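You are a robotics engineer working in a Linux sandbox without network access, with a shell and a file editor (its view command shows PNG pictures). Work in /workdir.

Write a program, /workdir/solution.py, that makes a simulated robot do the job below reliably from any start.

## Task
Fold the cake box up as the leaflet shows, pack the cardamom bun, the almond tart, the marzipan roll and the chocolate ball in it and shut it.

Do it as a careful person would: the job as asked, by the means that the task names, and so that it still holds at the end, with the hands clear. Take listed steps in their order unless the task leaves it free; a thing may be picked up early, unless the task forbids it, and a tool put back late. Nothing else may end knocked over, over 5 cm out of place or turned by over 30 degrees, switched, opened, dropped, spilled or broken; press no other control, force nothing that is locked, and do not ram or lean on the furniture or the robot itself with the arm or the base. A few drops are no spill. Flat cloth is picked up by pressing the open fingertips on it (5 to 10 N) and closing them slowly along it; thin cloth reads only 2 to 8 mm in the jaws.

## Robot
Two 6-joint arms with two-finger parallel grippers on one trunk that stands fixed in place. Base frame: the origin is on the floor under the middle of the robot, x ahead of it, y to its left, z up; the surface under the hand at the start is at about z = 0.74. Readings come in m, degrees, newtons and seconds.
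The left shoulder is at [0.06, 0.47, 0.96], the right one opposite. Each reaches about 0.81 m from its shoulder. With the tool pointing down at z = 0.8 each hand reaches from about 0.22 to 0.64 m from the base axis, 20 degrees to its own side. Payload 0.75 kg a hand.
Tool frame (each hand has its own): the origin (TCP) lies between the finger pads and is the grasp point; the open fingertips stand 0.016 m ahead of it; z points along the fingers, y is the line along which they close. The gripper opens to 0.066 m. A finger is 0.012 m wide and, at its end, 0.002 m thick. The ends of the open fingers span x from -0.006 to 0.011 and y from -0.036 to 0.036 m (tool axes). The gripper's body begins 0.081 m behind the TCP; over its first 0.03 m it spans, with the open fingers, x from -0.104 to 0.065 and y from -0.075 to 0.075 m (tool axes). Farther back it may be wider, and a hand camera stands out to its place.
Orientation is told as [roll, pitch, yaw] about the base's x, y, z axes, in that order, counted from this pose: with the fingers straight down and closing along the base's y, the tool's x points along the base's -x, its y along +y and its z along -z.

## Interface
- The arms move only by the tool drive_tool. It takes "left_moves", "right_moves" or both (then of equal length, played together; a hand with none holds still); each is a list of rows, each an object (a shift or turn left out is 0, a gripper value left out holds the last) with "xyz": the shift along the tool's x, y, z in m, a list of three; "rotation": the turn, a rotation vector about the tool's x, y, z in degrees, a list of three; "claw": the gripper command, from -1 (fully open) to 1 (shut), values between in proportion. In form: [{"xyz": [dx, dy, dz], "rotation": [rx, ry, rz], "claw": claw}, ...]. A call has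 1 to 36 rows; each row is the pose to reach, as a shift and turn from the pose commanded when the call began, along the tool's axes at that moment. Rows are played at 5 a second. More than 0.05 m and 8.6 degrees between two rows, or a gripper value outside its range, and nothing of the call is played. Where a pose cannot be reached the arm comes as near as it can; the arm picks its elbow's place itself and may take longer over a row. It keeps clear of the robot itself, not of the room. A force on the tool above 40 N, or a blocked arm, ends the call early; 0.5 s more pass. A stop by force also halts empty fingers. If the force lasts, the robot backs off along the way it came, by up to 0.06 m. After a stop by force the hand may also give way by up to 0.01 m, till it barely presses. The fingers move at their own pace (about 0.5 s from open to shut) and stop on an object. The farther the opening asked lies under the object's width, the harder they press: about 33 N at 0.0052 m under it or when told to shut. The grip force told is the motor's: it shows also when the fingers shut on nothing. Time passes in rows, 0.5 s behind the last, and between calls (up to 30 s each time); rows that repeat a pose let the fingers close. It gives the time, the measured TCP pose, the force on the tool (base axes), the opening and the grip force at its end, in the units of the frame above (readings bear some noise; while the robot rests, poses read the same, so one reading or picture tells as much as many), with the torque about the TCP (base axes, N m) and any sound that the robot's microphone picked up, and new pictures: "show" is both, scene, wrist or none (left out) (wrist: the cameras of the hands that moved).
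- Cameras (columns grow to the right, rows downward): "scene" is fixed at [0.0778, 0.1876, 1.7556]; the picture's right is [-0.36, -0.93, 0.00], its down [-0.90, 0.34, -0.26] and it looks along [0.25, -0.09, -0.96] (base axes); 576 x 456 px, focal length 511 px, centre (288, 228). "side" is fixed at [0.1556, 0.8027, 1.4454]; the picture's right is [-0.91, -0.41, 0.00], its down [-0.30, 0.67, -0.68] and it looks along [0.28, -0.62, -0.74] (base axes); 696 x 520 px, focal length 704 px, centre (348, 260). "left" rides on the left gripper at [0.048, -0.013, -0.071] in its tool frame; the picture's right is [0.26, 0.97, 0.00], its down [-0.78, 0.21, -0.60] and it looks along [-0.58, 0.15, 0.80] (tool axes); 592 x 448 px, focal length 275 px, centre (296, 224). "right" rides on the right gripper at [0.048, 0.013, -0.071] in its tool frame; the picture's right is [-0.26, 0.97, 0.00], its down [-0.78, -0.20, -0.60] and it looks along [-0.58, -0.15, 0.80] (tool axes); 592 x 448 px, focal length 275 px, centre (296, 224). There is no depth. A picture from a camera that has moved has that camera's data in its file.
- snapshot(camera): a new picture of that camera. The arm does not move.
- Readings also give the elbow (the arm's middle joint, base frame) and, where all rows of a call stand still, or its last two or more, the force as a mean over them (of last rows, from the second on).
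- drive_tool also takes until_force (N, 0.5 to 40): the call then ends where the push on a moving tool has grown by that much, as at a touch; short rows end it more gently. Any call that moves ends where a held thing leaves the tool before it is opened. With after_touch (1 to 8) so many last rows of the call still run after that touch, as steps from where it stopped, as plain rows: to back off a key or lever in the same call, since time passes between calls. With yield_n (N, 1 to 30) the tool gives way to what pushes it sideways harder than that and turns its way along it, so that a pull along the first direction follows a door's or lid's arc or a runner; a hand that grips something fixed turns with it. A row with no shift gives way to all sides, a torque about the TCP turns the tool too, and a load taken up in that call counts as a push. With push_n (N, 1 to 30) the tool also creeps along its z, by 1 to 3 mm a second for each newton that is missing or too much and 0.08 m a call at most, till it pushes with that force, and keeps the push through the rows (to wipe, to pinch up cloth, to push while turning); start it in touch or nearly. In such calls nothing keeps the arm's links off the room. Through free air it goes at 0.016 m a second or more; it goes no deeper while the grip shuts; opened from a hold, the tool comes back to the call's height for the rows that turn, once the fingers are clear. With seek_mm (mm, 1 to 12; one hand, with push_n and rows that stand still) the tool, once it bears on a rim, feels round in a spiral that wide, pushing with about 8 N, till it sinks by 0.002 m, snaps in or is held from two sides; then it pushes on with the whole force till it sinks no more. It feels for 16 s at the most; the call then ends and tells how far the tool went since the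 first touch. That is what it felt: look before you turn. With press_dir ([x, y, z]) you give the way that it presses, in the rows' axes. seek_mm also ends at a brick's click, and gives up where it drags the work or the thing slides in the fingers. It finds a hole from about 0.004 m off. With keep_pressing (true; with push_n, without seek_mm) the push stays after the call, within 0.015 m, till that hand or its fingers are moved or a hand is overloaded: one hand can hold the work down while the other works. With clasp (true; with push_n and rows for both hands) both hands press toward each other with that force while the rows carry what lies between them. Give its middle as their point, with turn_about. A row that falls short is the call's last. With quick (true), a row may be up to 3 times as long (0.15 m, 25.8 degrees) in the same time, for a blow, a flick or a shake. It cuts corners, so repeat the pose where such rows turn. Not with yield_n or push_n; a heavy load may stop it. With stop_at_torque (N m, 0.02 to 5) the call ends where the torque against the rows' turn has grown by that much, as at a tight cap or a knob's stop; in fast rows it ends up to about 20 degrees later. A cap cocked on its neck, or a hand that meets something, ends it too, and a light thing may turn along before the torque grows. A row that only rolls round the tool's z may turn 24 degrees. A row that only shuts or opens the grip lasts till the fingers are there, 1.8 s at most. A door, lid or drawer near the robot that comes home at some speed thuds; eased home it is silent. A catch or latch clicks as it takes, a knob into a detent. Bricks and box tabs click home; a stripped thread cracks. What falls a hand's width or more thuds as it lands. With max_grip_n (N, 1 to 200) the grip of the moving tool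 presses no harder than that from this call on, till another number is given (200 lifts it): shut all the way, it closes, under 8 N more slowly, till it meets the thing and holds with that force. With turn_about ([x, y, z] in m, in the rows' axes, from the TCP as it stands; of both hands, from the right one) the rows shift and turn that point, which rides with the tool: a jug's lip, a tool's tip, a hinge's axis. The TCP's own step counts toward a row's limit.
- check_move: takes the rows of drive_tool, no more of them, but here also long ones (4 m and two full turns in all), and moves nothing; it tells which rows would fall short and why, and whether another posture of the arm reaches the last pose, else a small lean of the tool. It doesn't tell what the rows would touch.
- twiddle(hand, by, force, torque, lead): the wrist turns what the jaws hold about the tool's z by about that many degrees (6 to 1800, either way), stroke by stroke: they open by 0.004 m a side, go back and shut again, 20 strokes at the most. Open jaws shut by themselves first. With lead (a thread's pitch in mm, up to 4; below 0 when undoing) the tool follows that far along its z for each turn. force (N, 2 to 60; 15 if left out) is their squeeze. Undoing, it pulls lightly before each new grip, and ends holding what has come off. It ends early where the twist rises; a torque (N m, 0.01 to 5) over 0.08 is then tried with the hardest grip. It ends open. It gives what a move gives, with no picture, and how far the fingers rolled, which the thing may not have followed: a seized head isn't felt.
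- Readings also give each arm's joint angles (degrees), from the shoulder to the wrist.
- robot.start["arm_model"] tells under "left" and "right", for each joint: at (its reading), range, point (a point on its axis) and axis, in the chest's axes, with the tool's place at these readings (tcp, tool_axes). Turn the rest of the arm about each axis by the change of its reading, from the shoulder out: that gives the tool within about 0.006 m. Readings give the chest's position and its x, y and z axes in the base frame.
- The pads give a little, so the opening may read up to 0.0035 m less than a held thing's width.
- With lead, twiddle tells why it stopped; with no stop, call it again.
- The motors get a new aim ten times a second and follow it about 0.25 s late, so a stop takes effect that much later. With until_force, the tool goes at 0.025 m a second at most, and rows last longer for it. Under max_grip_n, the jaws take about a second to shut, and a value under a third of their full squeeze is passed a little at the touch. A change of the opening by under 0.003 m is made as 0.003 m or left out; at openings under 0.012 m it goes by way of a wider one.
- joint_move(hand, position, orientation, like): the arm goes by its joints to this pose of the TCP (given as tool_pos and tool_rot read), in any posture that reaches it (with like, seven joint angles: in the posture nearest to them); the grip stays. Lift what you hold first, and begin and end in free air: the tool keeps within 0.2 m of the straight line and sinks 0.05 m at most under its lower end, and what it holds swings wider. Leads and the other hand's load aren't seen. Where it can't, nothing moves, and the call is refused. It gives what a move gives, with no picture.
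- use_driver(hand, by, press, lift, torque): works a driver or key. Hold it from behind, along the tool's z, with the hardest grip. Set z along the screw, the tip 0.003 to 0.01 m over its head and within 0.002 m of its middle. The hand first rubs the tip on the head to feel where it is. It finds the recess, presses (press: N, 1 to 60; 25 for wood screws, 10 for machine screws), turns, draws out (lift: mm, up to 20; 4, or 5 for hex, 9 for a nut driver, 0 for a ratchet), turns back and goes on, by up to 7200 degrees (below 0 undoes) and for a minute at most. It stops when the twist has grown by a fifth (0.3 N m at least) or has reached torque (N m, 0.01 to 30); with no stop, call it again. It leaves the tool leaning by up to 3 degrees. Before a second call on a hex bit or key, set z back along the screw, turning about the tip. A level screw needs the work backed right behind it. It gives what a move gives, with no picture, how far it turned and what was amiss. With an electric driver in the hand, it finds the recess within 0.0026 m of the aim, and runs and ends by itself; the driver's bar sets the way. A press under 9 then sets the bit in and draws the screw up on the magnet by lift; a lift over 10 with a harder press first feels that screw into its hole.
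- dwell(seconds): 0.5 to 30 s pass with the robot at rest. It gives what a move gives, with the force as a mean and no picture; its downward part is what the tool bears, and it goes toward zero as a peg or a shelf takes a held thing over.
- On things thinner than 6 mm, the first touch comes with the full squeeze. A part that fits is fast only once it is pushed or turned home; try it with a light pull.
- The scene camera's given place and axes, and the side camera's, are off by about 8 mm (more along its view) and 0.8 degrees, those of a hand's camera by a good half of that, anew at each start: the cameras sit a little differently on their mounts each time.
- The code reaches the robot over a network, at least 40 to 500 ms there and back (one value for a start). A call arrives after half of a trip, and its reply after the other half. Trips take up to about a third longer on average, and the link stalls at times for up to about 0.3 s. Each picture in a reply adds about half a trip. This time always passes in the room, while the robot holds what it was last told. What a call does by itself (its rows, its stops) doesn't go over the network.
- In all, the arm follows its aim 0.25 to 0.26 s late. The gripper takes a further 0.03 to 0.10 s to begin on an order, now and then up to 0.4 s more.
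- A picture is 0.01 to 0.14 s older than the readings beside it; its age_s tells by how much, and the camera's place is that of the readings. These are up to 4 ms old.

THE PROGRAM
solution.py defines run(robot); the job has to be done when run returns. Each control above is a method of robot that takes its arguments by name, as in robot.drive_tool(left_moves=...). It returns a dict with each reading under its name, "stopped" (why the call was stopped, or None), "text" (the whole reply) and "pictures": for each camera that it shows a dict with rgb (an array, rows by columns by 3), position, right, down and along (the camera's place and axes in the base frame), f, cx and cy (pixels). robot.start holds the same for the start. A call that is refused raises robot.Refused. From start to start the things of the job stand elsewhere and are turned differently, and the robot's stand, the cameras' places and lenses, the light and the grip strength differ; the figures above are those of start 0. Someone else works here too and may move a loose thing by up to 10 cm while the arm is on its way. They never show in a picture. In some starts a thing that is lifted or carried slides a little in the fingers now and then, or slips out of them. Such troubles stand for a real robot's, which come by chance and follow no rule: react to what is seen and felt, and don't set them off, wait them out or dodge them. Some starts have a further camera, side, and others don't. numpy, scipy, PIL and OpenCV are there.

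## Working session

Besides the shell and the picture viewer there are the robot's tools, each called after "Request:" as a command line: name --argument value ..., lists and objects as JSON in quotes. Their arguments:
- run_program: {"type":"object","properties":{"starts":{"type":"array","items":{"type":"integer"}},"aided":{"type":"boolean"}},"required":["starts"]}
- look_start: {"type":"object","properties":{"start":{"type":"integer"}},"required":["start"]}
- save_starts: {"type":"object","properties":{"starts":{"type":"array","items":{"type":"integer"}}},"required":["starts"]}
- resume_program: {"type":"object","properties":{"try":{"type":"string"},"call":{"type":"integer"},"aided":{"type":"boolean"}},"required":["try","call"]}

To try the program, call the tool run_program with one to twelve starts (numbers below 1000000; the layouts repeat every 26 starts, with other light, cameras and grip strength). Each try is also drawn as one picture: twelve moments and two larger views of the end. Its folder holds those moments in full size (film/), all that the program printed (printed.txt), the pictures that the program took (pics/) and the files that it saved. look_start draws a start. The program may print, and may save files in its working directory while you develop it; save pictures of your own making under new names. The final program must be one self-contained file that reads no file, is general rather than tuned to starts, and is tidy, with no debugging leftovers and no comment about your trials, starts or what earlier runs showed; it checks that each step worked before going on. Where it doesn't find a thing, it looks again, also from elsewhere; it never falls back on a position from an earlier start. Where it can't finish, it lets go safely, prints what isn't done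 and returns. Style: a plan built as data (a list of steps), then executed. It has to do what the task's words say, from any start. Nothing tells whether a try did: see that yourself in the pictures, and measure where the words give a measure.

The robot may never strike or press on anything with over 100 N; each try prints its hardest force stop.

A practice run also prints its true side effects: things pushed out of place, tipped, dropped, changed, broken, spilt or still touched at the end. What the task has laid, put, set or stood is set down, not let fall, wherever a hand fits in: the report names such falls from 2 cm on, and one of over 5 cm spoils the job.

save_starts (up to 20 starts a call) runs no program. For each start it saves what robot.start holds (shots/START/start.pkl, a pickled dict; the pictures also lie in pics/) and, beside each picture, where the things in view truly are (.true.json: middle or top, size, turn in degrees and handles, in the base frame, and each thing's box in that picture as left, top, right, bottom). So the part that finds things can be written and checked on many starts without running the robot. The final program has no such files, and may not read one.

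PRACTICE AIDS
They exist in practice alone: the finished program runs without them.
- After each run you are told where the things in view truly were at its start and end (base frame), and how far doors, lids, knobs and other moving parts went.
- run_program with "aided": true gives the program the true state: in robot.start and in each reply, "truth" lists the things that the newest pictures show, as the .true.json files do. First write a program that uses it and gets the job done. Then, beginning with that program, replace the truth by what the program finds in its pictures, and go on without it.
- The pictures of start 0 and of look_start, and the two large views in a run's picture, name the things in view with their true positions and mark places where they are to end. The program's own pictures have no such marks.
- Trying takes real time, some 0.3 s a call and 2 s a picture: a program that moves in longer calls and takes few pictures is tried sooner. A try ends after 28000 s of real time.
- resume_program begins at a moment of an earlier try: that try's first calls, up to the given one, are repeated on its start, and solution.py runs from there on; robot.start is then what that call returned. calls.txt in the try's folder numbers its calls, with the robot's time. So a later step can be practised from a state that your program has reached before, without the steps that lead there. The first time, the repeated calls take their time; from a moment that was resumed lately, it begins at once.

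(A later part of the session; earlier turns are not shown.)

```bash
cd /workdir && ls dev && wc -l dev/*.py
```

```text
a1.py
a2.py
a3.py
a4.py
a5.py
a6.py
cal0.py
crop.py
ctl.py
dry.py
e1.py
e10.py
e11.py
e12.py
e13.py
e14.py
e15.py
e16.py
e17.py
e18.py
e19.py
e2.py
e20.py
e21.py
e22.py
e23.py
e24.py
e25.py
e26.py
e27.py
e28.py
e29.py
e3.py
e30.py
e31.py
e32.py
e33.py
e34.py
e35.py
e4.py
e5.py
e6.py
e7.py
e8.py
e9.py
kin.py
lib0.py
mont.py
prim.py
t1.py
t2.py
t3.py
vis0.py
    8 dev/a1.py
   13 dev/a2.py
   18 dev/a3.py
   40 dev/a4.py
   29 dev/a5.py
   61 dev/a6.py
   47 dev/cal0.py
    7 dev/crop.py
  160 dev/ctl.py
   48 dev/dry.py
   14 dev/e1.py
   24 dev/e10.py
    3 dev/e11.py
   10 dev/e12.py
    9 dev/e13.py
   17 dev/e14.py
   14 dev/e15.py
   17 dev/e16.py
   26 dev/e17.py
    8 dev/e18.py
    9 dev/e19.py
   21 dev/e2.py
   13 dev/e20.py
   13 dev/e21.py
   20 dev/e22.py
   27 dev/e23.py
    6 dev/e24.py
    8 dev/e25.py
   25 dev/e26.py
   10 dev/e27.py
   12 dev/e28.py
    9 dev/e29.py
   23 dev/e3.py
   10 dev/e30.py
   17 dev/e31.py
    4 dev/e32.py
   19 dev/e33.py
   13 dev/e34.py
    3 dev/e35.py
   15 dev/e4.py
   15 dev/e5.py
   20 dev/e6.py
   19 dev/e7.py
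   19 dev/e8.py
   21 dev/e9.py
   37 dev/kin.py
   90 dev/lib0.py
   15 dev/mont.py
  212 dev/prim.py
    7 dev/t1.py
    9 dev/t2.py
   13 dev/t3.py
   68 dev/vis0.py
 1395 total
```

```bash
cd /workdir && cat dev/ctl.py && cat mk.sh lg3.sh
```

```text
import copy
LOG=open('log.txt','w')
def log(*a): print(*a,file=LOG,flush=True)
def claw(w): return float(np.clip(1-2*w/0.066,-1,1))
BAND=np.radians([0.17,1.1,0.45,0.25,0.4,0.3])
KP=np.array([43,265,227,10.4,37,10.4])
class Arm:
    push=np.zeros(3)
    def __init__(s,h,r):
        s.h=h; s.read(r); s.q=s.qm.copy(); s.lag=np.zeros(6); s.bias=np.zeros(6); s.cmd=fk(h,s.q); s.moved=np.zeros(6); s.x=np.zeros(18); s.des=s.tip(s.q)
    def tip(s,q):
        p,R=fk(s.h,q+dqof(s.x,q)); return p+R@TIP,R
    def read(s,r):
        h=s.h; s.p=np.array(r[h+'_tool_pos']); s.R=rpy2R(r[h+'_tool_rot']); q=qread(h,r); q2=ik(h,s.p,s.R,q)
        s.qm=q2 if q2 is not None and np.abs(q2-q).max()<0.004 else q
        s.F=np.array(r[h+'_ft_force']); s.w=r[h+'_width']; s.gf=r[h+'_finger_force']
    def toq(s,p,R):
        q=ik(s.h,p-R@TIP,R,s.q)
        if q is not None: q=q-dqof(s.x,q)
        if q is None or (q<QLO).any() or (q>QHI).any(): raise ValueError(f'{s.h} out of reach {p} {None if q is None else np.degrees(q)}')
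        return q
    def step(s,p,R,F=None,off=0):
        q=s.toq(p,R); d=q-s.q; s.moved+=np.abs(d); s.lag=np.clip(s.lag+4*d,-BAND,BAND); s.q=q; s.des=(p,R)
        ff=0 if F is None else fk(s.h,q,True).T@np.r_[F,np.cross(R@(TIP+[0,off,0]),F)]/KP
        s.push=np.zeros(3) if F is None else F
        k=np.ones(6); k[1:3]=max(.2,1+min(0,s.push[2])/28)
        return fk(s.h,np.clip(q+s.lag*k-s.bias+ff,QLO,QHI))
class Bot:
    def __init__(s, robot):
        s.r=robot; s.arm={h:Arm(h,robot.start) for h in SH}; s.truth={}; s.take(robot.start); s.n=0; s.shots=[]; s.c,s.B=s.frame()
    def take(s,r):
        s.last=r
        for a in s.arm.values():
            if 'left_tool_pos' in r: a.read(r)
        for t in r.get('truth') or []: s.truth[t['name']]=t
        if r.get('truth') and r.get('pictures'): s.fresh={t['name']:t for t in r['truth']}
    def poses(s,h,way,vel,w):
        "way points: (p,R,grip,F,off): p is the place of the point `off` along tool y from the tips' middle"
        p,R=s.arm[h].des; out=[]; F=s.arm[h].push
        for q in way:
            p1,R1=np.array(q[0],float),q[1]; g=q[2] if len(q)>2 else None; F1=np.array(q[3],float) if len(q)>3 and q[3] is not None else np.zeros(3); off=q[4] if len(q)>4 else 0
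            d=rvec(R.T@R1); p=p+R[:,1]*off
            n=max(1,int(np.ceil(max(np.linalg.norm(p1-p)/vel,np.linalg.norm(d)/w)-1e-6)))
            for i in range(1,n+1): Ri=R@rv(d*i/n); out.append((p+(p1-p)*i/n-Ri[:,1]*off,Ri,g,F+(F1-F)*i/n,off))
            p,R,F=p1-R1[:,1]*off,R1,F1
        return out
    def go(s,left=None,right=None,vel=0.025,w=5,show='none',hold=0,free=False,tag='',**kw):
        old={h:copy.deepcopy(a.__dict__) for h,a in s.arm.items()}; n0=s.n
        try: return s.go_(left,right,vel,w,show,hold,free,tag,**kw)
        except ValueError:
            if s.n<=n0+1:
                for h,a in s.arm.items(): a.__dict__=old[h]
            raise
    def go_(s,left,right,vel,w,show,hold,free,tag,**kw):
        P={h:s.poses(h,wy,vel,w) for h,wy in (('left',left),('right',right)) if wy}
        n=max(len(v) for v in P.values())+hold
        for h in P:
            P[h]+= [P[h][-1]]*(n-len(P[h])); a=s.arm[h]; a.moved[:]=0
            a.off=P[h][-1][4]; P[h]=[a.step(p,R,F,o)+(g,) for p,R,g,F,o in P[h]]
        def fill():
          while True:
            bad=None; prev={h:s.arm[h].cmd+(None,) for h in P}
            for i in range(len(P[h])):
                if any(np.linalg.norm(P[k][i][0]-prev[k][0])>0.049 or np.linalg.norm(rvec(prev[k][1].T@P[k][i][1]))>8.4 for k in P): bad=i; break
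                prev={k:P[k][i] for k in P}
            if bad is None: break
            for k in P:
                (p0,Ra,g0),(p1,Rb,g1)=prev[k],P[k][bad]; P[k].insert(bad,((p0+p1)/2,Ra@rv(rvec(Ra.T@Rb)/2),g1))
        h=list(P)[0]; again=0
        while P[h]:
            fill(); n=len(P[h]); a={}; j=1
            while j<min(n,36) and all(np.linalg.norm(rvec(s.arm[k].cmd[1].T@P[k][j][1]))<150 for k in P): j+=1
            for k in P:
                p0,Rc=s.arm[k].cmd; rr=[]
                for p,R,g in P[k][:j]:
                    row={'xyz':(Rc.T@(p-p0)).tolist(),'rotation':rvec(Rc.T@R).tolist()}
                    if g is not None: row['claw']=claw(g)
                    rr.append(row)
                a[k+'_moves']=rr
            t=s.r.check_move(**a)['text']; s.n+=1
            if 'short' in t: raise ValueError(tag+' '+t[:300])
            if show!='none' and j>=n: a['show']=show
            r=s.r.drive_tool(**a,**kw); s.take(r); s.n+=1; s.keep(r)
            for k in P: s.arm[k].cmd=P[k][j-1][:2]
            extra=[l for l in r['text'].split('\n') if not l.startswith(('left','right','time_s','chest','stops so far','stopped in row')) or 'short' in l]
            if extra: log('TEXT',extra)
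            if r['stopped']:
                log('STOP',r['stopped'][:60])
                for k in P: s.arm[k].cmd=fk(k,s.arm[k].qm)
                if 'held' in r['stopped'] and again<3: again+=1; j=min(j,int(r['stopped'].split()[3]))-1
                else:
                    for k in P: a=s.arm[k]; a.q=a.qm.copy(); a.lag[:]=0; a.bias[:]=0; a.des=a.tip(a.q); a.push=np.zeros(3)
                    break
            for k in P: P[k]=P[k][j:]
        for h in P:
            a=s.arm[h]; p,R=a.tip(a.qm)
            log(s.n,tag,h[0],r['time_s'],np.round(s.B.T@(p+R[:,1]*np.sign(a.off)*a.w/2-s.c)*1000,1),'e',np.round(s.B.T@(p-a.des[0])*1000,1),np.round(s.B.T@rvec(R@a.des[1].T),1),'F',np.round(s.B.T@a.F),'w',a.w,a.gf)
            if free: a.bias+=np.where(a.moved>BAND,0.4,0)*(a.qm-a.q)
        return r
    def keep(s,r):
        for c,p in (r.get('pictures') or {}).items():
            s.shots.append(dict(p,cam=c,n=s.n,q={h:a.qm for h,a in s.arm.items()},lag={h:a.lag.copy() for h,a in s.arm.items()},w={h:a.w for h,a in s.arm.items()},truth=dict(s.truth)))
    def snap(s,*cs):
        for c in cs: r=s.r.snapshot(camera=c); s.take(r); s.n+=1; s.keep(r)
        return r['pictures'][c]
    def frame(s):
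        T=s.fresh; flat=lambda *ns: all(abs(s.ang(n))<2.5 for n in ns); A=[];P=[];D=[]
        K={'right side':(91.4,0,-90),'left side':(-91.4,0,90),'front wall':(0,-76.5,180),'back wall':(0,76.6,0)}
        if flat('front wall'): K['wall top']=(0,-129.7,180)
        if flat('back wall'): K['lid']=(0,130,0)
        if flat('back wall','lid'): K.update({'right lid wing':(86.3,201.5,-90),'left lid wing':(-86.3,201.5,90),'lid flap':(0,273,0)})
        if 'cake box' in T: A.append(0); P.append(complex(*T['cake box']['centre'][:2])); D.append(np.exp(1j*np.radians(T['cake box']['yaw'])))
        for k,(x,y,a) in K.items():
            t=T.get('cake box '+k)
            if t: A.append(complex(x,y)/1000); P.append(complex(*t['pivot'][:2])); D.append(complex(*t['axis'][:2])*np.exp(-1j*np.radians(a)))
        if not A: return s.c,s.B
        A=np.array(A);P=np.array(P); r=((P-P.mean())*np.conj(A-A.mean())).sum()+np.mean(D)*.015; r/=abs(r); c=P.mean()-r*A.mean()
        return np.array([c.real,c.imag,0.74]),Rz(np.angle(r))
    def angles(s):
        log('  ANG',s.n,{''.join(w[0] for w in n[9:].split()):t['now'] for n,t in s.truth.items() if 'now' in t and abs(t['now'])>1.4}, np.round(s.frame()[0][:2]*1000),round(rvec(s.frame()[1])[2],1),s.truth['cake box']['tilt'] or '')
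    def dump(s): pickle.dump(s.shots,open('shots.pkl','wb'))
    def W(s,x,y,z): return s.c+s.B@np.array([x,y,z])/1000
    def O(s,z,y): return s.B@axes(z,y)
    def jgo(s,show='none',**goal):
        way={}; Q={h:(s.arm[h].q.copy(),s.arm[h].toq(*g[:2])) for h,g in goal.items()}
        n=int(max(np.abs(b-a).max() for a,b in Q.values())/0.08)+1
        for h,(a,b) in Q.items(): way[h]=[s.arm[h].tip(a+(b-a)*i/n)+tuple(goal[h][2:]) for i in range(1,n+1)]
        return s.go(**way,free=True,hold=1,vel=0.04,w=7.5,show=show)
    def sync(s,h,up=0.02):
        a=s.arm[h]; p=a.p+[0,0,up]; R=a.R; r=s.r.joint_move(hand=h,position=p.tolist(),orientation=Rot.from_matrix(R@R0.T).as_euler('xyz',degrees=True).tolist()); s.take(r); s.n+=1
        a.cmd=(p,R); a.q=ik(h,p,R,a.qm); a.lag[:]=0; a.bias[:]=0; a.des=a.tip(a.q); a.push=np.zeros(3); log('SYNC',a.p-p)
    def dwell(s,t): s.take(s.r.dwell(seconds=t)); s.n+=1
    def ang(s,n): return s.truth.get('cake box '+n,{'now':0})['now']
    def refit(s,*cs):
        if cs: s.snap(*cs)
        s.c,s.B=s.frame(); s.angles(); s.save(str(s.n),True)
    def save(s,name,q=False):
        pickle.dump(dict(arm={h:a.__dict__ for h,a in s.arm.items()},truth=s.truth,n=s.n,c=s.c,B=s.B),open(name+'.ck','wb')); q or log('CHECKPOINT',name,s.n)
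def load(robot,f):
    d=pickle.load(open('/workdir/runs/'+f+'.ck','rb')); b=Bot.__new__(Bot); b.r=robot; b.shots=[]; b.arm={}
    for h,v in d.pop('arm').items(): b.arm[h]=Arm.__new__(Arm); b.arm[h].__dict__=v
    b.__dict__.update(d); b.fresh=b.truth; return b
def lean(az,a,spin):
    "tool leaning by a toward azimuth az (the way it points); spin = heading of tool y"
    return rv(a*np.array([np.sin(np.radians(az)),-np.cos(np.radians(az)),0]))@rv([0,0,spin-90])@R0
def prefix(robot):
    b=Bot(robot); W=b.W; B=b.B
    park={'left':(np.array([0.30,0.42,0.98]),R0),'right':(np.array([0.30,-0.35,0.98]),R0)}
    b.jgo(**park); b.snap('scene','side')
    for p,R in [(W(50,150,130),lean(0,0,0)),(W(60,60,110),lean(-90,30,30)),(W(60,-60,100),lean(-60,20,90)),(W(20,60,110),lean(180,25,90)),(W(-40,120,130),lean(180,15,170)),(W(40,200,130),lean(90,15,140))]:
        b.jgo(left=(p,B@R,0.066),show='wrist')
    b.jgo(left=park['left'])
    for p,R in [(W(60,-120,130),lean(90,15,90)),(W(60,-20,100),lean(70,40,130)),(W(0,-30,110),lean(110,30,180)),(W(20,-80,90),lean(90,35,60)),(W(-20,-160,110),lean(90,5,170))]:
        b.jgo(right=(p,B@R,0.066),show='wrist')
    for h,a in b.arm.items(): a.x=calibrate(h,[p for p in b.shots if p['cam']==h],b.c,b.B); a.des=a.tip(a.q)
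    b.save('cal'); return b

def at(p,R,side,w):
    "tool tip-centre when the finger on `side` (+-1 along tool y) has its tip at p"
    return p-R[:,1]*side*w/2
cat dev/kin.py dev/vis0.py dev/cal0.py dev/ctl.py dev/prim.py dev/$1.py > solution.py
python3 dev/dry.py 2>&1 | tail -${2:-8}
python3 - "$@" <<'EOP'
import glob,re,sys
L=open(sorted(glob.glob('/workdir/runs/*'))[-1]+'/log.txt').read().split('\n'); out=[]
for l in L:
    if re.match(r'\d+ \S* ?[lr] \d',l) or (l.startswith('   TEXT') and 'stopped in row' in l and l.count("', '")==0): continue
    l=re.sub(r'\s+',' ',l).replace("'",'').replace('[ ','[').replace(' ]',']').replace('. ',' ').replace('.]',']').replace(': ',':').replace('; the commanded pose is now the measured one','').replace('(the readings are from after the stop)','')
    out.append(l)
print('\n'.join(o[:int(sys.argv[2]) if len(sys.argv)>2 else 200] for o in out[-int(sys.argv[1]):]))
EOP
```

```bash
cd /workdir && cat dev/prim.py
```

```text
def cs(a): return np.cos(np.radians(a)),np.sin(np.radians(a))
class Flap:
    def __init__(s,b,name,x,y,az,L,spin,h='left'):
        s.b=b; s.h=h; s.name=name; s.H=np.array([x,y,1.5]); s.az=az; s.u=np.r_[cs(az),0]; s.L=L; s.spin=spin; s.sg=1 if cs(az-spin)[0]>0 else -1
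    def ang(s): return round(s.b.ang(s.name)+(s.b.ang('wall top') if s.name=='inner wall' else 0),1)
    def at(s,d,z): return s.b.W(*(s.H+s.u*d+[0,0,z-1.5]))
    def on(s,a,r): c,n=cs(a); return s.at(r*c,1.5+r*n)
    def O(s,a): return s.b.B@lean(s.az,a,s.spin)
    def F(s,d,z): return s.b.B@(s.u*d+[0,0,z])
def drag(b,goal,yaw,N=20,h='left',pt=(20,0),spin=0):
    W=b.W; R=b.B@lean(0,0,spin); p=W(*pt,3); F=np.array([0,0,-N])
    b.jgo(**{h:(p+[0,0,.08],R,0.066)}); b.go(**{h:[(p+[0,0,.01],R)]},free=True,hold=1)
    b.go(**{h:[(p,R),(p,R,None,F)]},vel=.004,hold=1)
    b.c=np.array([*goal,0.74]); b.B=rv([0,0,yaw]); R1=b.B@lean(0,0,spin); p1=W(*pt,3); u=unit(p1-p)*N*.21
    b.go(**{h:[(p,R,None,F+u),(p1,R1,None,F+u)]},vel=.012,w=3,hold=3,tag='drag')
    b.go(**{h:[(p1,R1,None,F),(p1,R1),(p1+[0,0,.09],R1)]},hold=1); b.refit('scene')
def seat(b,f,N,d,th=-3.0,w=.066):
    R=f.O(th); p=f.at(d,3); F=f.F(0,-N); o=-f.sg*w/2
    b.jgo(**{f.h:(p+[0,0,.07]-R[:,1]*o,R,w)})
    b.go(**{f.h:[(p+[0,0,.01],R,None,None,o)]},free=True,hold=1)
    b.go(**{f.h:[(p,R,None,None,o),(p,R,None,F,o)]},vel=.004,hold=1)
def stroke(b,f,rows,N,pull,**kw):
    "rows: (d of inner tip, lean, true width mm, asked width mm)"
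    way=[]; s=unit((f.at(0,0)-SH[f.h])*[1,1,0])@b.B@f.u
    for d,th,w,g in rows: R=f.O(th); way.append((f.at(d,3),R,None if g is None else g/1000,f.F(-pull,-N*np.interp(th,[8,25],[.92+.08*s,.8+.2*s])),-f.sg*w/2000))
    return b.go(**{f.h:way},vel=.04,w=8.01,**kw)
def IW(b): return Flap(b,'inner wall',0,-129.7,-90,58.3,90)
def LF_(b): return Flap(b,'lid flap',0,273,90,45.3,90)
def RW(b): return Flap(b,'right lid wing',86.3,200,0,46.1,0)
def LW(b): return Flap(b,'left lid wing',-86.3,200,180,46.1,0)
def RS(b): return Flap(b,'right side',91.4,0,0,53.5,0)
def LS(b): return Flap(b,'left side',-91.4,0,180,53.5,0)
def press(b,h,p,R,w,N):
    b.jgo(**{h:(p+[0,0,.07],R,w)}); b.go(**{h:[(p+[0,0,.01],R)]},free=True,hold=1)
    b.go(**{h:[(p,R),(p,R,None,[0,0,-N])]},vel=.004,hold=1,tag='press')
def unpress(b,h,up=.08):
    p,R=b.arm[h].des; b.go(**{h:[(p,R),(p+[0,0,up],R)]},hold=1)
def slide(b,h,goal,yaw,N=12):
    p,R=b.arm[h].des; B=rv([0,0,yaw]); c=np.array([*goal,.74]); p1=c+B@b.B.T@(p-b.c); R1=B@b.B.T@R; F=np.array([0,0,-N]); u=unit(p1-p)*N*.2
    b.go(**{h:[(p,R,None,F+u),(p1,R1,None,F+u),(p1,R1,None,F)]},vel=.012,w=3,hold=2,tag='slide'); b.refit('scene')

def ramp(a,b,n): return np.linspace(a,b,n+1)[1:]
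def tilt(b,f):
    a=b.arm[f.h]; p,R=a.tip(a.qm); return np.degrees(np.arcsin(R[2,1]*f.sg))

def st(b,f):
    a=b.arm[f.h]; p,R=a.tip(a.qm); pi=p-R[:,1]*f.sg*a.w/2
    return f'{a.w*1000:.1f}/{a.gf:.0f} z{(pi[2]-.74)*1000:.1f} t{tilt(b,f):.1f} F{a.F[2]:.0f}'
class quiet:
    def __enter__(s): global log; s.l=log; log=lambda *a:s.l(*a) if a[0] in('STOP','---','TEXT') else None
    def __exit__(s,*a): global log; log=s.l
def level(b,f,N,d,w,drop):
    want=-np.degrees(drop/(f.L-d)); a0=want; seat(b,f,N,d,a0,w/1000)
    for i in range(4):
        e=want-tilt(b,f)
        if abs(e)<.3: break
        a0+=np.clip(e*1.2,-1.5,1.5); stroke(b,f,[(d,a0,w,None)],N,0,hold=1)
    return a0
def leave(b,f,d,th,w,N):
    ws=np.linspace(w,66,max(3,int(th/7)+2))[1:]
    stroke(b,f,[(d,th,ws[0],ws[0])]+[(d,a,x,x) for a,x in zip(ramp(th,0,len(ws)),ws)],N*.6,0,max_grip_n=200)
    p,R=b.arm[f.h].des; b.go(**{f.h:[(p,R),(p+[0,0,.07],R)]},show='wrist',hold=1); b.refit('scene')
def first(b,f,N=24,G=12,top=48,d=-1):
    A=b.arm[f.h]; L=f.L; w=min(66,L-d+7); w1=L-d
    a0=level(b,f,15,d,w,2.4)
    stroke(b,f,[(d,a0,w,0),(d,a0,(w+w1)/2,0),(d,a0,w1,0)],15,0,hold=5,max_grip_n=G); w=A.w*1000; o=[st(b,f)]
    for n in (12,10,8):
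        if A.w*1000<L-2.2: break
        stroke(b,f,[(d,a0,w,None)],n,0,hold=2); o+=[f'{A.w*1000:.1f}']
    stroke(b,f,[(d,a0-.5,w,None)],N,0,hold=1); a0-=.5
    for i in range(4):
        if tilt(b,f)<-np.degrees(2.5/w1) or A.w*1000<L-5: break
        a0-=.7; stroke(b,f,[(d,a0,w,None)],N,0,hold=1)
    o+=[i,st(b,f)]; w=A.w*1000
    for a,c in ((a0,20),(20,top)):
        stroke(b,f,[(d,x,w,None) for x in ramp(a,c,16 if a<0 else 10)],N,0,hold=1,show='wrist'); o+=['|',st(b,f),f.ang()]
        if A.gf<2: break
    leave(b,f,d,c,A.w*1000,N); log('---',f.name,*o,'=>',f.ang(),np.round(b.c[:2]*1000)); return f.ang()>8
def again(b,f,N=24,G=8,top=46,Dm=22,wait=3):
    A=b.arm[f.h]; L=f.L; rho=f.ang(); D=min(Dm,61-L*cs(rho)[0],rho*.6); seat(b,f,N,-D,0)
    w=D+L*cs(rho)[0]; stroke(b,f,[(-D,0,x,0) for x in ramp(66,w,3)],N,0,hold=4,max_grip_n=G,show='wrist'); o=[round(D),st(b,f),f.ang()]
    e=np.sqrt(max(0,L*L-(A.w*1000-D+1)**2))
    def wid(t): c,s=cs(t); return D*c+np.sqrt(max(4,L*L-(e+D*s)**2))
    for a,c in ((0,top/2),(top/2,top)):
        stroke(b,f,[(-D,t,wid(t),None) for t in ramp(a,c,8)],N,0,hold=2,show='wrist'); o+=['|',round(wid(c)),st(b,f),f.ang()]
    stroke(b,f,[(-D,top,A.w*1000,None)],N,0,hold=wait*5,show='wrist'); o+=['|',st(b,f),f.ang()]
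    leave(b,f,-D,top,A.w*1000,N); log('---','  ',*o,'=>',f.ang(),np.round(b.c[:2]*1000))
def crease(b,f,goal=68):
    with quiet():
        for i in range(6):
            if f.ang()>8 or first(b,f): break
        for i in range(4):
            if 8<f.ang()<goal: again(b,f,wait=6 if f.ang()>40 else 2)

def carry(b,goal,yaw,sx=1,h='left',y=0,spin=0):
    a=b.ang('right side' if sx>0 else 'left side'); R=b.B@lean(0,0,spin); p=b.W(sx*(91.4+45/np.tan(np.radians(a))),y,22); up=np.array([0,0,.06])
    b.jgo(**{h:(p+up,R,.04)}); b.go(**{h:[(p,R)]},free=True,hold=1,vel=.015)
    b.go(**{h:[(p,R,0)]},hold=4,max_grip_n=20)
    b.c=np.array([*goal,0.74]); b.B=rv([0,0,yaw]); R=b.B@lean(0,0,spin); p=b.W(sx*91.4,y,23)
    b.go(**{h:[(p,R)]},vel=.015,w=4,hold=1,tag='carry')
    b.go(**{h:[(p,R,.04),(p,R),(p+up,R)]},hold=1,max_grip_n=200,vel=.015); b.refit('scene')
def ear(b,sx,sy,a1=158,R=44,N=22,h='left',wait=2,r=28,lift=7):
    name=('right' if sx>0 else 'left')+(' back' if sy>0 else ' front')+' ear'; A=b.arm[h]; side=name.split()[0]+' side'
    a0=max(0,b.ang(name)); out=50*cs(b.ang(side))[0]
    u=lambda a: np.array([-sx*cs(a)[1],sy*cs(a)[0]]); O=np.array([sx*91.4,sy*73.3]); P=O+R*u(a1)
    hd=lambda v: np.degrees(np.arctan2(v[1],v[0])); sl=hd(u(a0-80))
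    path=[]; aa=np.linspace(a0,a1-7,15)
    for a in aa:
        C=O+np.interp(a,[a0,a1],[r,R])*u(a)+(3+max(0,out*cs(a)[0])*.5)*u(a-90); v=C-P; path.append((hd(v),min(66,np.linalg.norm(v))))
    S=np.degrees(np.unwrap(np.radians([sl]+[p[0] for p in path]))); Wd=[66]+[p[1] for p in path]
    def pose(s,w,flip,z=3,F=None,a=0):
        d=np.array(cs(s)); k=np.array([sx*np.interp(a,[35,90],[-7,6]),0]); v=k-d*(k@d)+lift*d
        return (b.W(*P,z),b.B@lean(hd(v),np.linalg.norm(v),s+180*flip),w/1000,F,(-1 if flip==0 else 1)*w/2000)
    def cost(flip):
        try: q=np.unwrap([A.toq(*pose(s,0,flip)[:2])[5] for s in S]); return abs(q).max()
        except ValueError: return 9
    flip=min((0,1),key=cost); F=[0,0,-N]
    p,Rr,_,_,o=pose(sl,66,flip,85,a=a0); b.jgo(**{h:(p-Rr[:,1]*o,Rr,.066)})
    b.go(**{h:[pose(sl,66,flip,12,a=a0)]},free=True,hold=1,vel=.02); b.go(**{h:[pose(sl,66,flip,a=a0),pose(sl,66,flip,F=F,a=a0)]},vel=.004,hold=1,show='wrist'); o=[flip,b.ang(name)]
    rows=[pose(s,w,flip,F=F,a=a) for s,w,a in zip(S[1:],Wd[1:],aa)]
    for k in (rows[:3],rows[3:9],rows[9:]):
        b.go(**{h:k},w=8,show='wrist',hold=wait*5 if k[-1] is rows[-1] else 0); o+=['|',round(b.ang(name)),round(b.ang(side)),f'{A.w*1000:.0f}/{A.gf:.0f} F{A.F[2]:.0f} y{rvec(b.frame()[1])[2]:.0f}']
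    k=int(np.argmin(np.abs(aa-.52*a1))); s=S[1+k]; w=min(66,Wd[1+k]+12)
    b.go(**{h:[pose(a,x,flip,F=F,a=99) for a,x in zip(ramp(S[-1],s,6),ramp(Wd[-1],w,6))]+[pose(s,w,flip,a=99),pose(s,w,flip,85,a=99)]},w=8,vel=.02,hold=1); b.refit('scene')
    log('---',b.n,name,*o,'=>',b.ang(name),b.ang(side),np.round(b.c[:2]*1000),round(rvec(b.B)[2]))

def FW(b): return Flap(b,'front wall',0,-76.5,-90,61,90)
def front(b,f,N=22,G=12,top=44,d=5):
    A=b.arm[f.h]; seat(b,f,N,d,-1); w=f.L-d
    stroke(b,f,[(d,-1,x,0) for x in ramp(66,w,3)],N,0,hold=5,max_grip_n=G,show='wrist'); o=[st(b,f)]
    for a,c in ((-1,20),(20,top)):
        stroke(b,f,[(d,x,w,None) for x in ramp(a,c,8)],N,0,hold=1,show='wrist'); o+=['|',st(b,f),f.ang()]
    leave(b,f,d,c,A.w*1000,N); log('---',b.n,f.name,*o,'=>',f.ang(),np.round(b.c[:2]*1000))

def tell(b,tag,h='right'):
    A=b.arm[h]; p,R=A.tip(A.qm); c,B=b.frame()
    log('---',b.n,tag,*[round(b.ang(n)) for n in ('front wall','wall top','inner wall')],'|',*[round(b.ang(n)) for n in ('right side','left side','right front ear','left front ear')],'|',np.round(B.T@(p-c)*1000),f'{A.w*1000:.1f}/{A.gf:.0f}',np.round(B.T@A.F),'box',np.round(c[:2]*1000),round(rvec(B)[2]),b.truth['cake box']['tilt'] or '')
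def anchor(b,N=24):
    press(b,'left',b.W(0,45,3),b.B@lean(-90,30,90),0,N)
def roll(b,upto=9):
    f=Flap(b,'front wall',0,-76.5,-90,61,90,'right'); A=b.arm['right']
    def row(u,z,lam,w,Fu=0,Fz=0,g=None): return (f.at(u,z),f.O(-lam),(w if g is None else g)/1000,f.F(Fu,Fz),f.sg*w/2000)
    if b.ang('front wall')<10:
        e=np.array([60,0])+38*np.array(cs(b.ang('inner wall')+b.ang('wall top')))
        def held(a,w,up=0): u,z=Rz(np.radians(a))[:2,:2]@e; return (f.at(u,z+1.5+up),f.O(a/7),w/1000)
        b.jgo(right=held(0,34,60)); b.go(right=[held(0,34)],free=True,hold=1,vel=.015)
        b.go(right=[held(0,0)],hold=5,max_grip_n=8,show='wrist'); tell(b,'gripped')
        b.go(right=[held(a,0)+([0,0,3],) for a in (8,16,24,32,40,48)],vel=.007,hold=5,show='wrist'); tell(b,'lift')
        b.go(right=[held(35,0),held(25,0),held(25,40),held(25,40),held(25,40,40)],vel=.015,hold=1,show='wrist',max_grip_n=200); tell(b,'back')
    p,R,_,_,o=row(72,85,40,66); b.go(right=[(p-R[:,1]*o+[0,0,.01],R,.066),row(72,12,40,66)],vel=.03,w=8,free=True)
    b.go(right=[row(58,6,40,66)],free=True,hold=1,vel=.015,show='wrist'); tell(b,'landed')
    arc=lambda a: row(40*cs(a)[0]+2*cs(a)[1],1.5+40*cs(a)[1]-2*cs(a)[0],40,66,-a/30*cs(a)[1],a/30*cs(a)[0])
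    b.go(right=[row(44,10,40,66)]+[arc(a) for a in (30,45,60)],vel=.008,hold=1,show='wrist'); tell(b,'arc60')
    b.go(right=[arc(a) for a in (75,85)],vel=.008,hold=2,show='wrist'); tell(b,'arc85')
    b.save('raised'); U=5
    for tag,rows,kw in (('unlean',[row(U,41,l,w,-2,z) for l,w,z in ((33,55,0),(26,46,-1),(18,44,-3),(9,42,-5),(0,40,-6))],{}),
        ('down1',[row(U-1,z,0,w,0,-8) for z,w in ((33,39),(25,37))],{}),
        ('down2',[row(U-1,z,0,w,0,-10) for z,w in ((18,34),(12,30))],{}),
        ('close1',[row(3,10,0,w,0,-6) for w in (26,22)],dict(max_grip_n=15)),
        ('close2',[row(3,9,0,w,0,-6) for w in (18,14)],dict(max_grip_n=20)),
        ('squeeze',[row(2,8,0,10,0,-6,g=0)],dict(max_grip_n=200)),
        ('pull',[row(2,8,0,10,0,-18,g=0)],{})):
        r=b.go(right=rows,vel=.008,hold=4,show='wrist',**kw); tell(b,tag)
        if r['stopped'] and 'held' not in r['stopped']: return
    b.save('squeezed')
    b.go(right=[row(4,12,0,16),row(8,12,0,26),row(12,14,0,40)],hold=3,show='wrist',max_grip_n=200); tell(b,'open')
    b.save('opened')

def roll2(b,x0=0):
    f=Flap(b,'front wall',x0,-76.5,-90,61,90,'right'); A=b.arm['right']
    def row(u,z,lam,w,Fu=0,Fz=0,g=None): return (f.at(u,z),f.O(-lam),(w if g is None else g)/1000,f.F(Fu,Fz),-f.sg*w/2000)
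    e=60+51.6*cs(b.ang('inner wall')+b.ang('wall top'))[0]
    b.jgo(right=row(e+40,90,30,0)[:3]); b.go(right=[row(e+16,30,30,0),row(e+6,5,30,0)],free=True,hold=1,vel=.015)
    arc=lambda a,lam,w: row(95*cs(a)[0],1.5+95*cs(a)[1],lam,w,-2*cs(a)[1],2*cs(a)[0])
    over=lambda a,lam,w: row(-4+40*cs(a)[0],57+40*cs(a)[1],lam,w,-4*cs(a)[1],4*cs(a)[0])
    steps=[('under',[row(e-11,5,30,0)],{}),('arc45',[arc(a,30,0) for a in (10,20,32,45)],{}),('arc90',[arc(a,30,0) for a in (57,69,80,90)],{}),
        ('over135',[over(a,l,w) for a,l,w in ((105,25,10),(120,20,20),(135,15,30))],{}),
        ('over180',[over(a,l,w) for a,l,w in ((150,10,40),(165,5,48),(180,0,50))],{}),
        ('down0',[row(u,z,0,w,0,-6) for u,z,w in ((-42,48,48),(-38,40,43))],{}),
        ('down1',[row(u,z,0,w,0,-8) for u,z,w in ((-35,33,39),(-33,25,37))],{}),
        ('down2',[row(u,z,0,w,0,-10) for u,z,w in ((-30,18,34),(-26,12,30))],{}),
        ('close1',[row(3-w,10,0,w,0,-6) for w in (26,22)],dict(max_grip_n=15)),
        ('close2',[row(3-w,9,0,w,0,-4) for w in (18,14)],dict(max_grip_n=20)),
        ('squeeze',[row(-8,8,0,10,0,-2,g=0)],dict(max_grip_n=200))]
    for tag,rows,kw in steps:
        r=b.go(right=rows,vel=.01,hold=3,show='wrist',**kw); tell(b,tag)
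        if r['stopped'] and 'held' not in r['stopped']: return
    b.save('squeezed')
    b.go(right=[row(-12,10,0,16),row(-16,12,0,24)],hold=3,show='wrist',max_grip_n=200); tell(b,'open')
    b.save('opened')

def roll3(b,x0=0,ell=36):
    f=Flap(b,'front wall',x0,-76.5,-90,61,90,'right'); A=b.arm['right']; V=lambda a: np.array(cs(a))
    def row(u,z,lam,w,Fu=0,Fz=0,g=None): return (f.at(u,z),f.O(-lam),(w if g is None else g)/1000,f.F(Fu,Fz),-f.sg*w/2000)
    def cfg(h0,rel,lam,w=None,F=4):
        h1=max(min(10,(rel-22)/2),rel-117); psi=h0+rel; H1=53.2*V(h0)+[0,1.5]; H2=H1+6.7*V(h0+h1)
        p=H2+ell*V(psi)+(1.5+(52-ell)*max(0,np.tan(np.radians(min(40,113-lam-psi)))))*V(psi-90)+([2,0] if psi<200 else [0,0])
        if w is None: j=V(-lam); n=V(h0-90); w=max((H1+2*n-p)@j,(2-(p-[0,1.5])@n)/(j@n))
        return row(*p,lam,w,*(F*V(min(psi+90,h0+185))))
    e=60+51.6*cs(b.ang('inner wall')+b.ang('wall top'))[0]
    b.jgo(right=row(e+40,90,30,0)[:3]); b.go(right=[row(e+16,30,30,0),row(e+6,6,30,0)],free=True,hold=1,vel=.015)
    steps=[('h25',[row(e-9,6,30,0),cfg(5,38,30,0,2),cfg(25,48,30,0,3)],{}),('h62',[cfg(45,52,30,0,3),cfg(62,56,30,25,3)],{}),
        ('r92',[cfg(72,64,30,50,3),cfg(76,78,28,48,3),cfg(78,92,25,None,3)],{}),
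        ('r120',[cfg(79,105,20,None,3),cfg(80,120,15)],dict(max_grip_n=12)),('r150',[cfg(81,135,10,F=6),cfg(82,150,5,F=8)],{}),
        ('r165',[cfg(84,158,2,F=8),cfg(86,165,0,F=8)],{}),
        ('squeeze',[cfg(88,172,0),row(-8,24,0,9,0,-3,g=0)],dict(max_grip_n=14)),
        ('drag',[row(-8,22,0,9,0,-22,g=0),row(-8,6,0,9,0,-24,g=0)],{})]
    for tag,rows,kw in steps:
        r=b.go(right=rows,vel=.008 if tag!='drag' else .003,hold=4,show='wrist',**kw); tell(b,tag); b.save(str(b.n),True)
        if r['stopped'] and 'held' not in r['stopped'] or b.ang('front wall')<3: return
    b.go(right=[row(-8,10,0,9,g=0),row(-12,10,0,16),row(-16,10,0,24)],hold=3,show='wrist',max_grip_n=200); tell(b,'open')
    b.save('opened')
```

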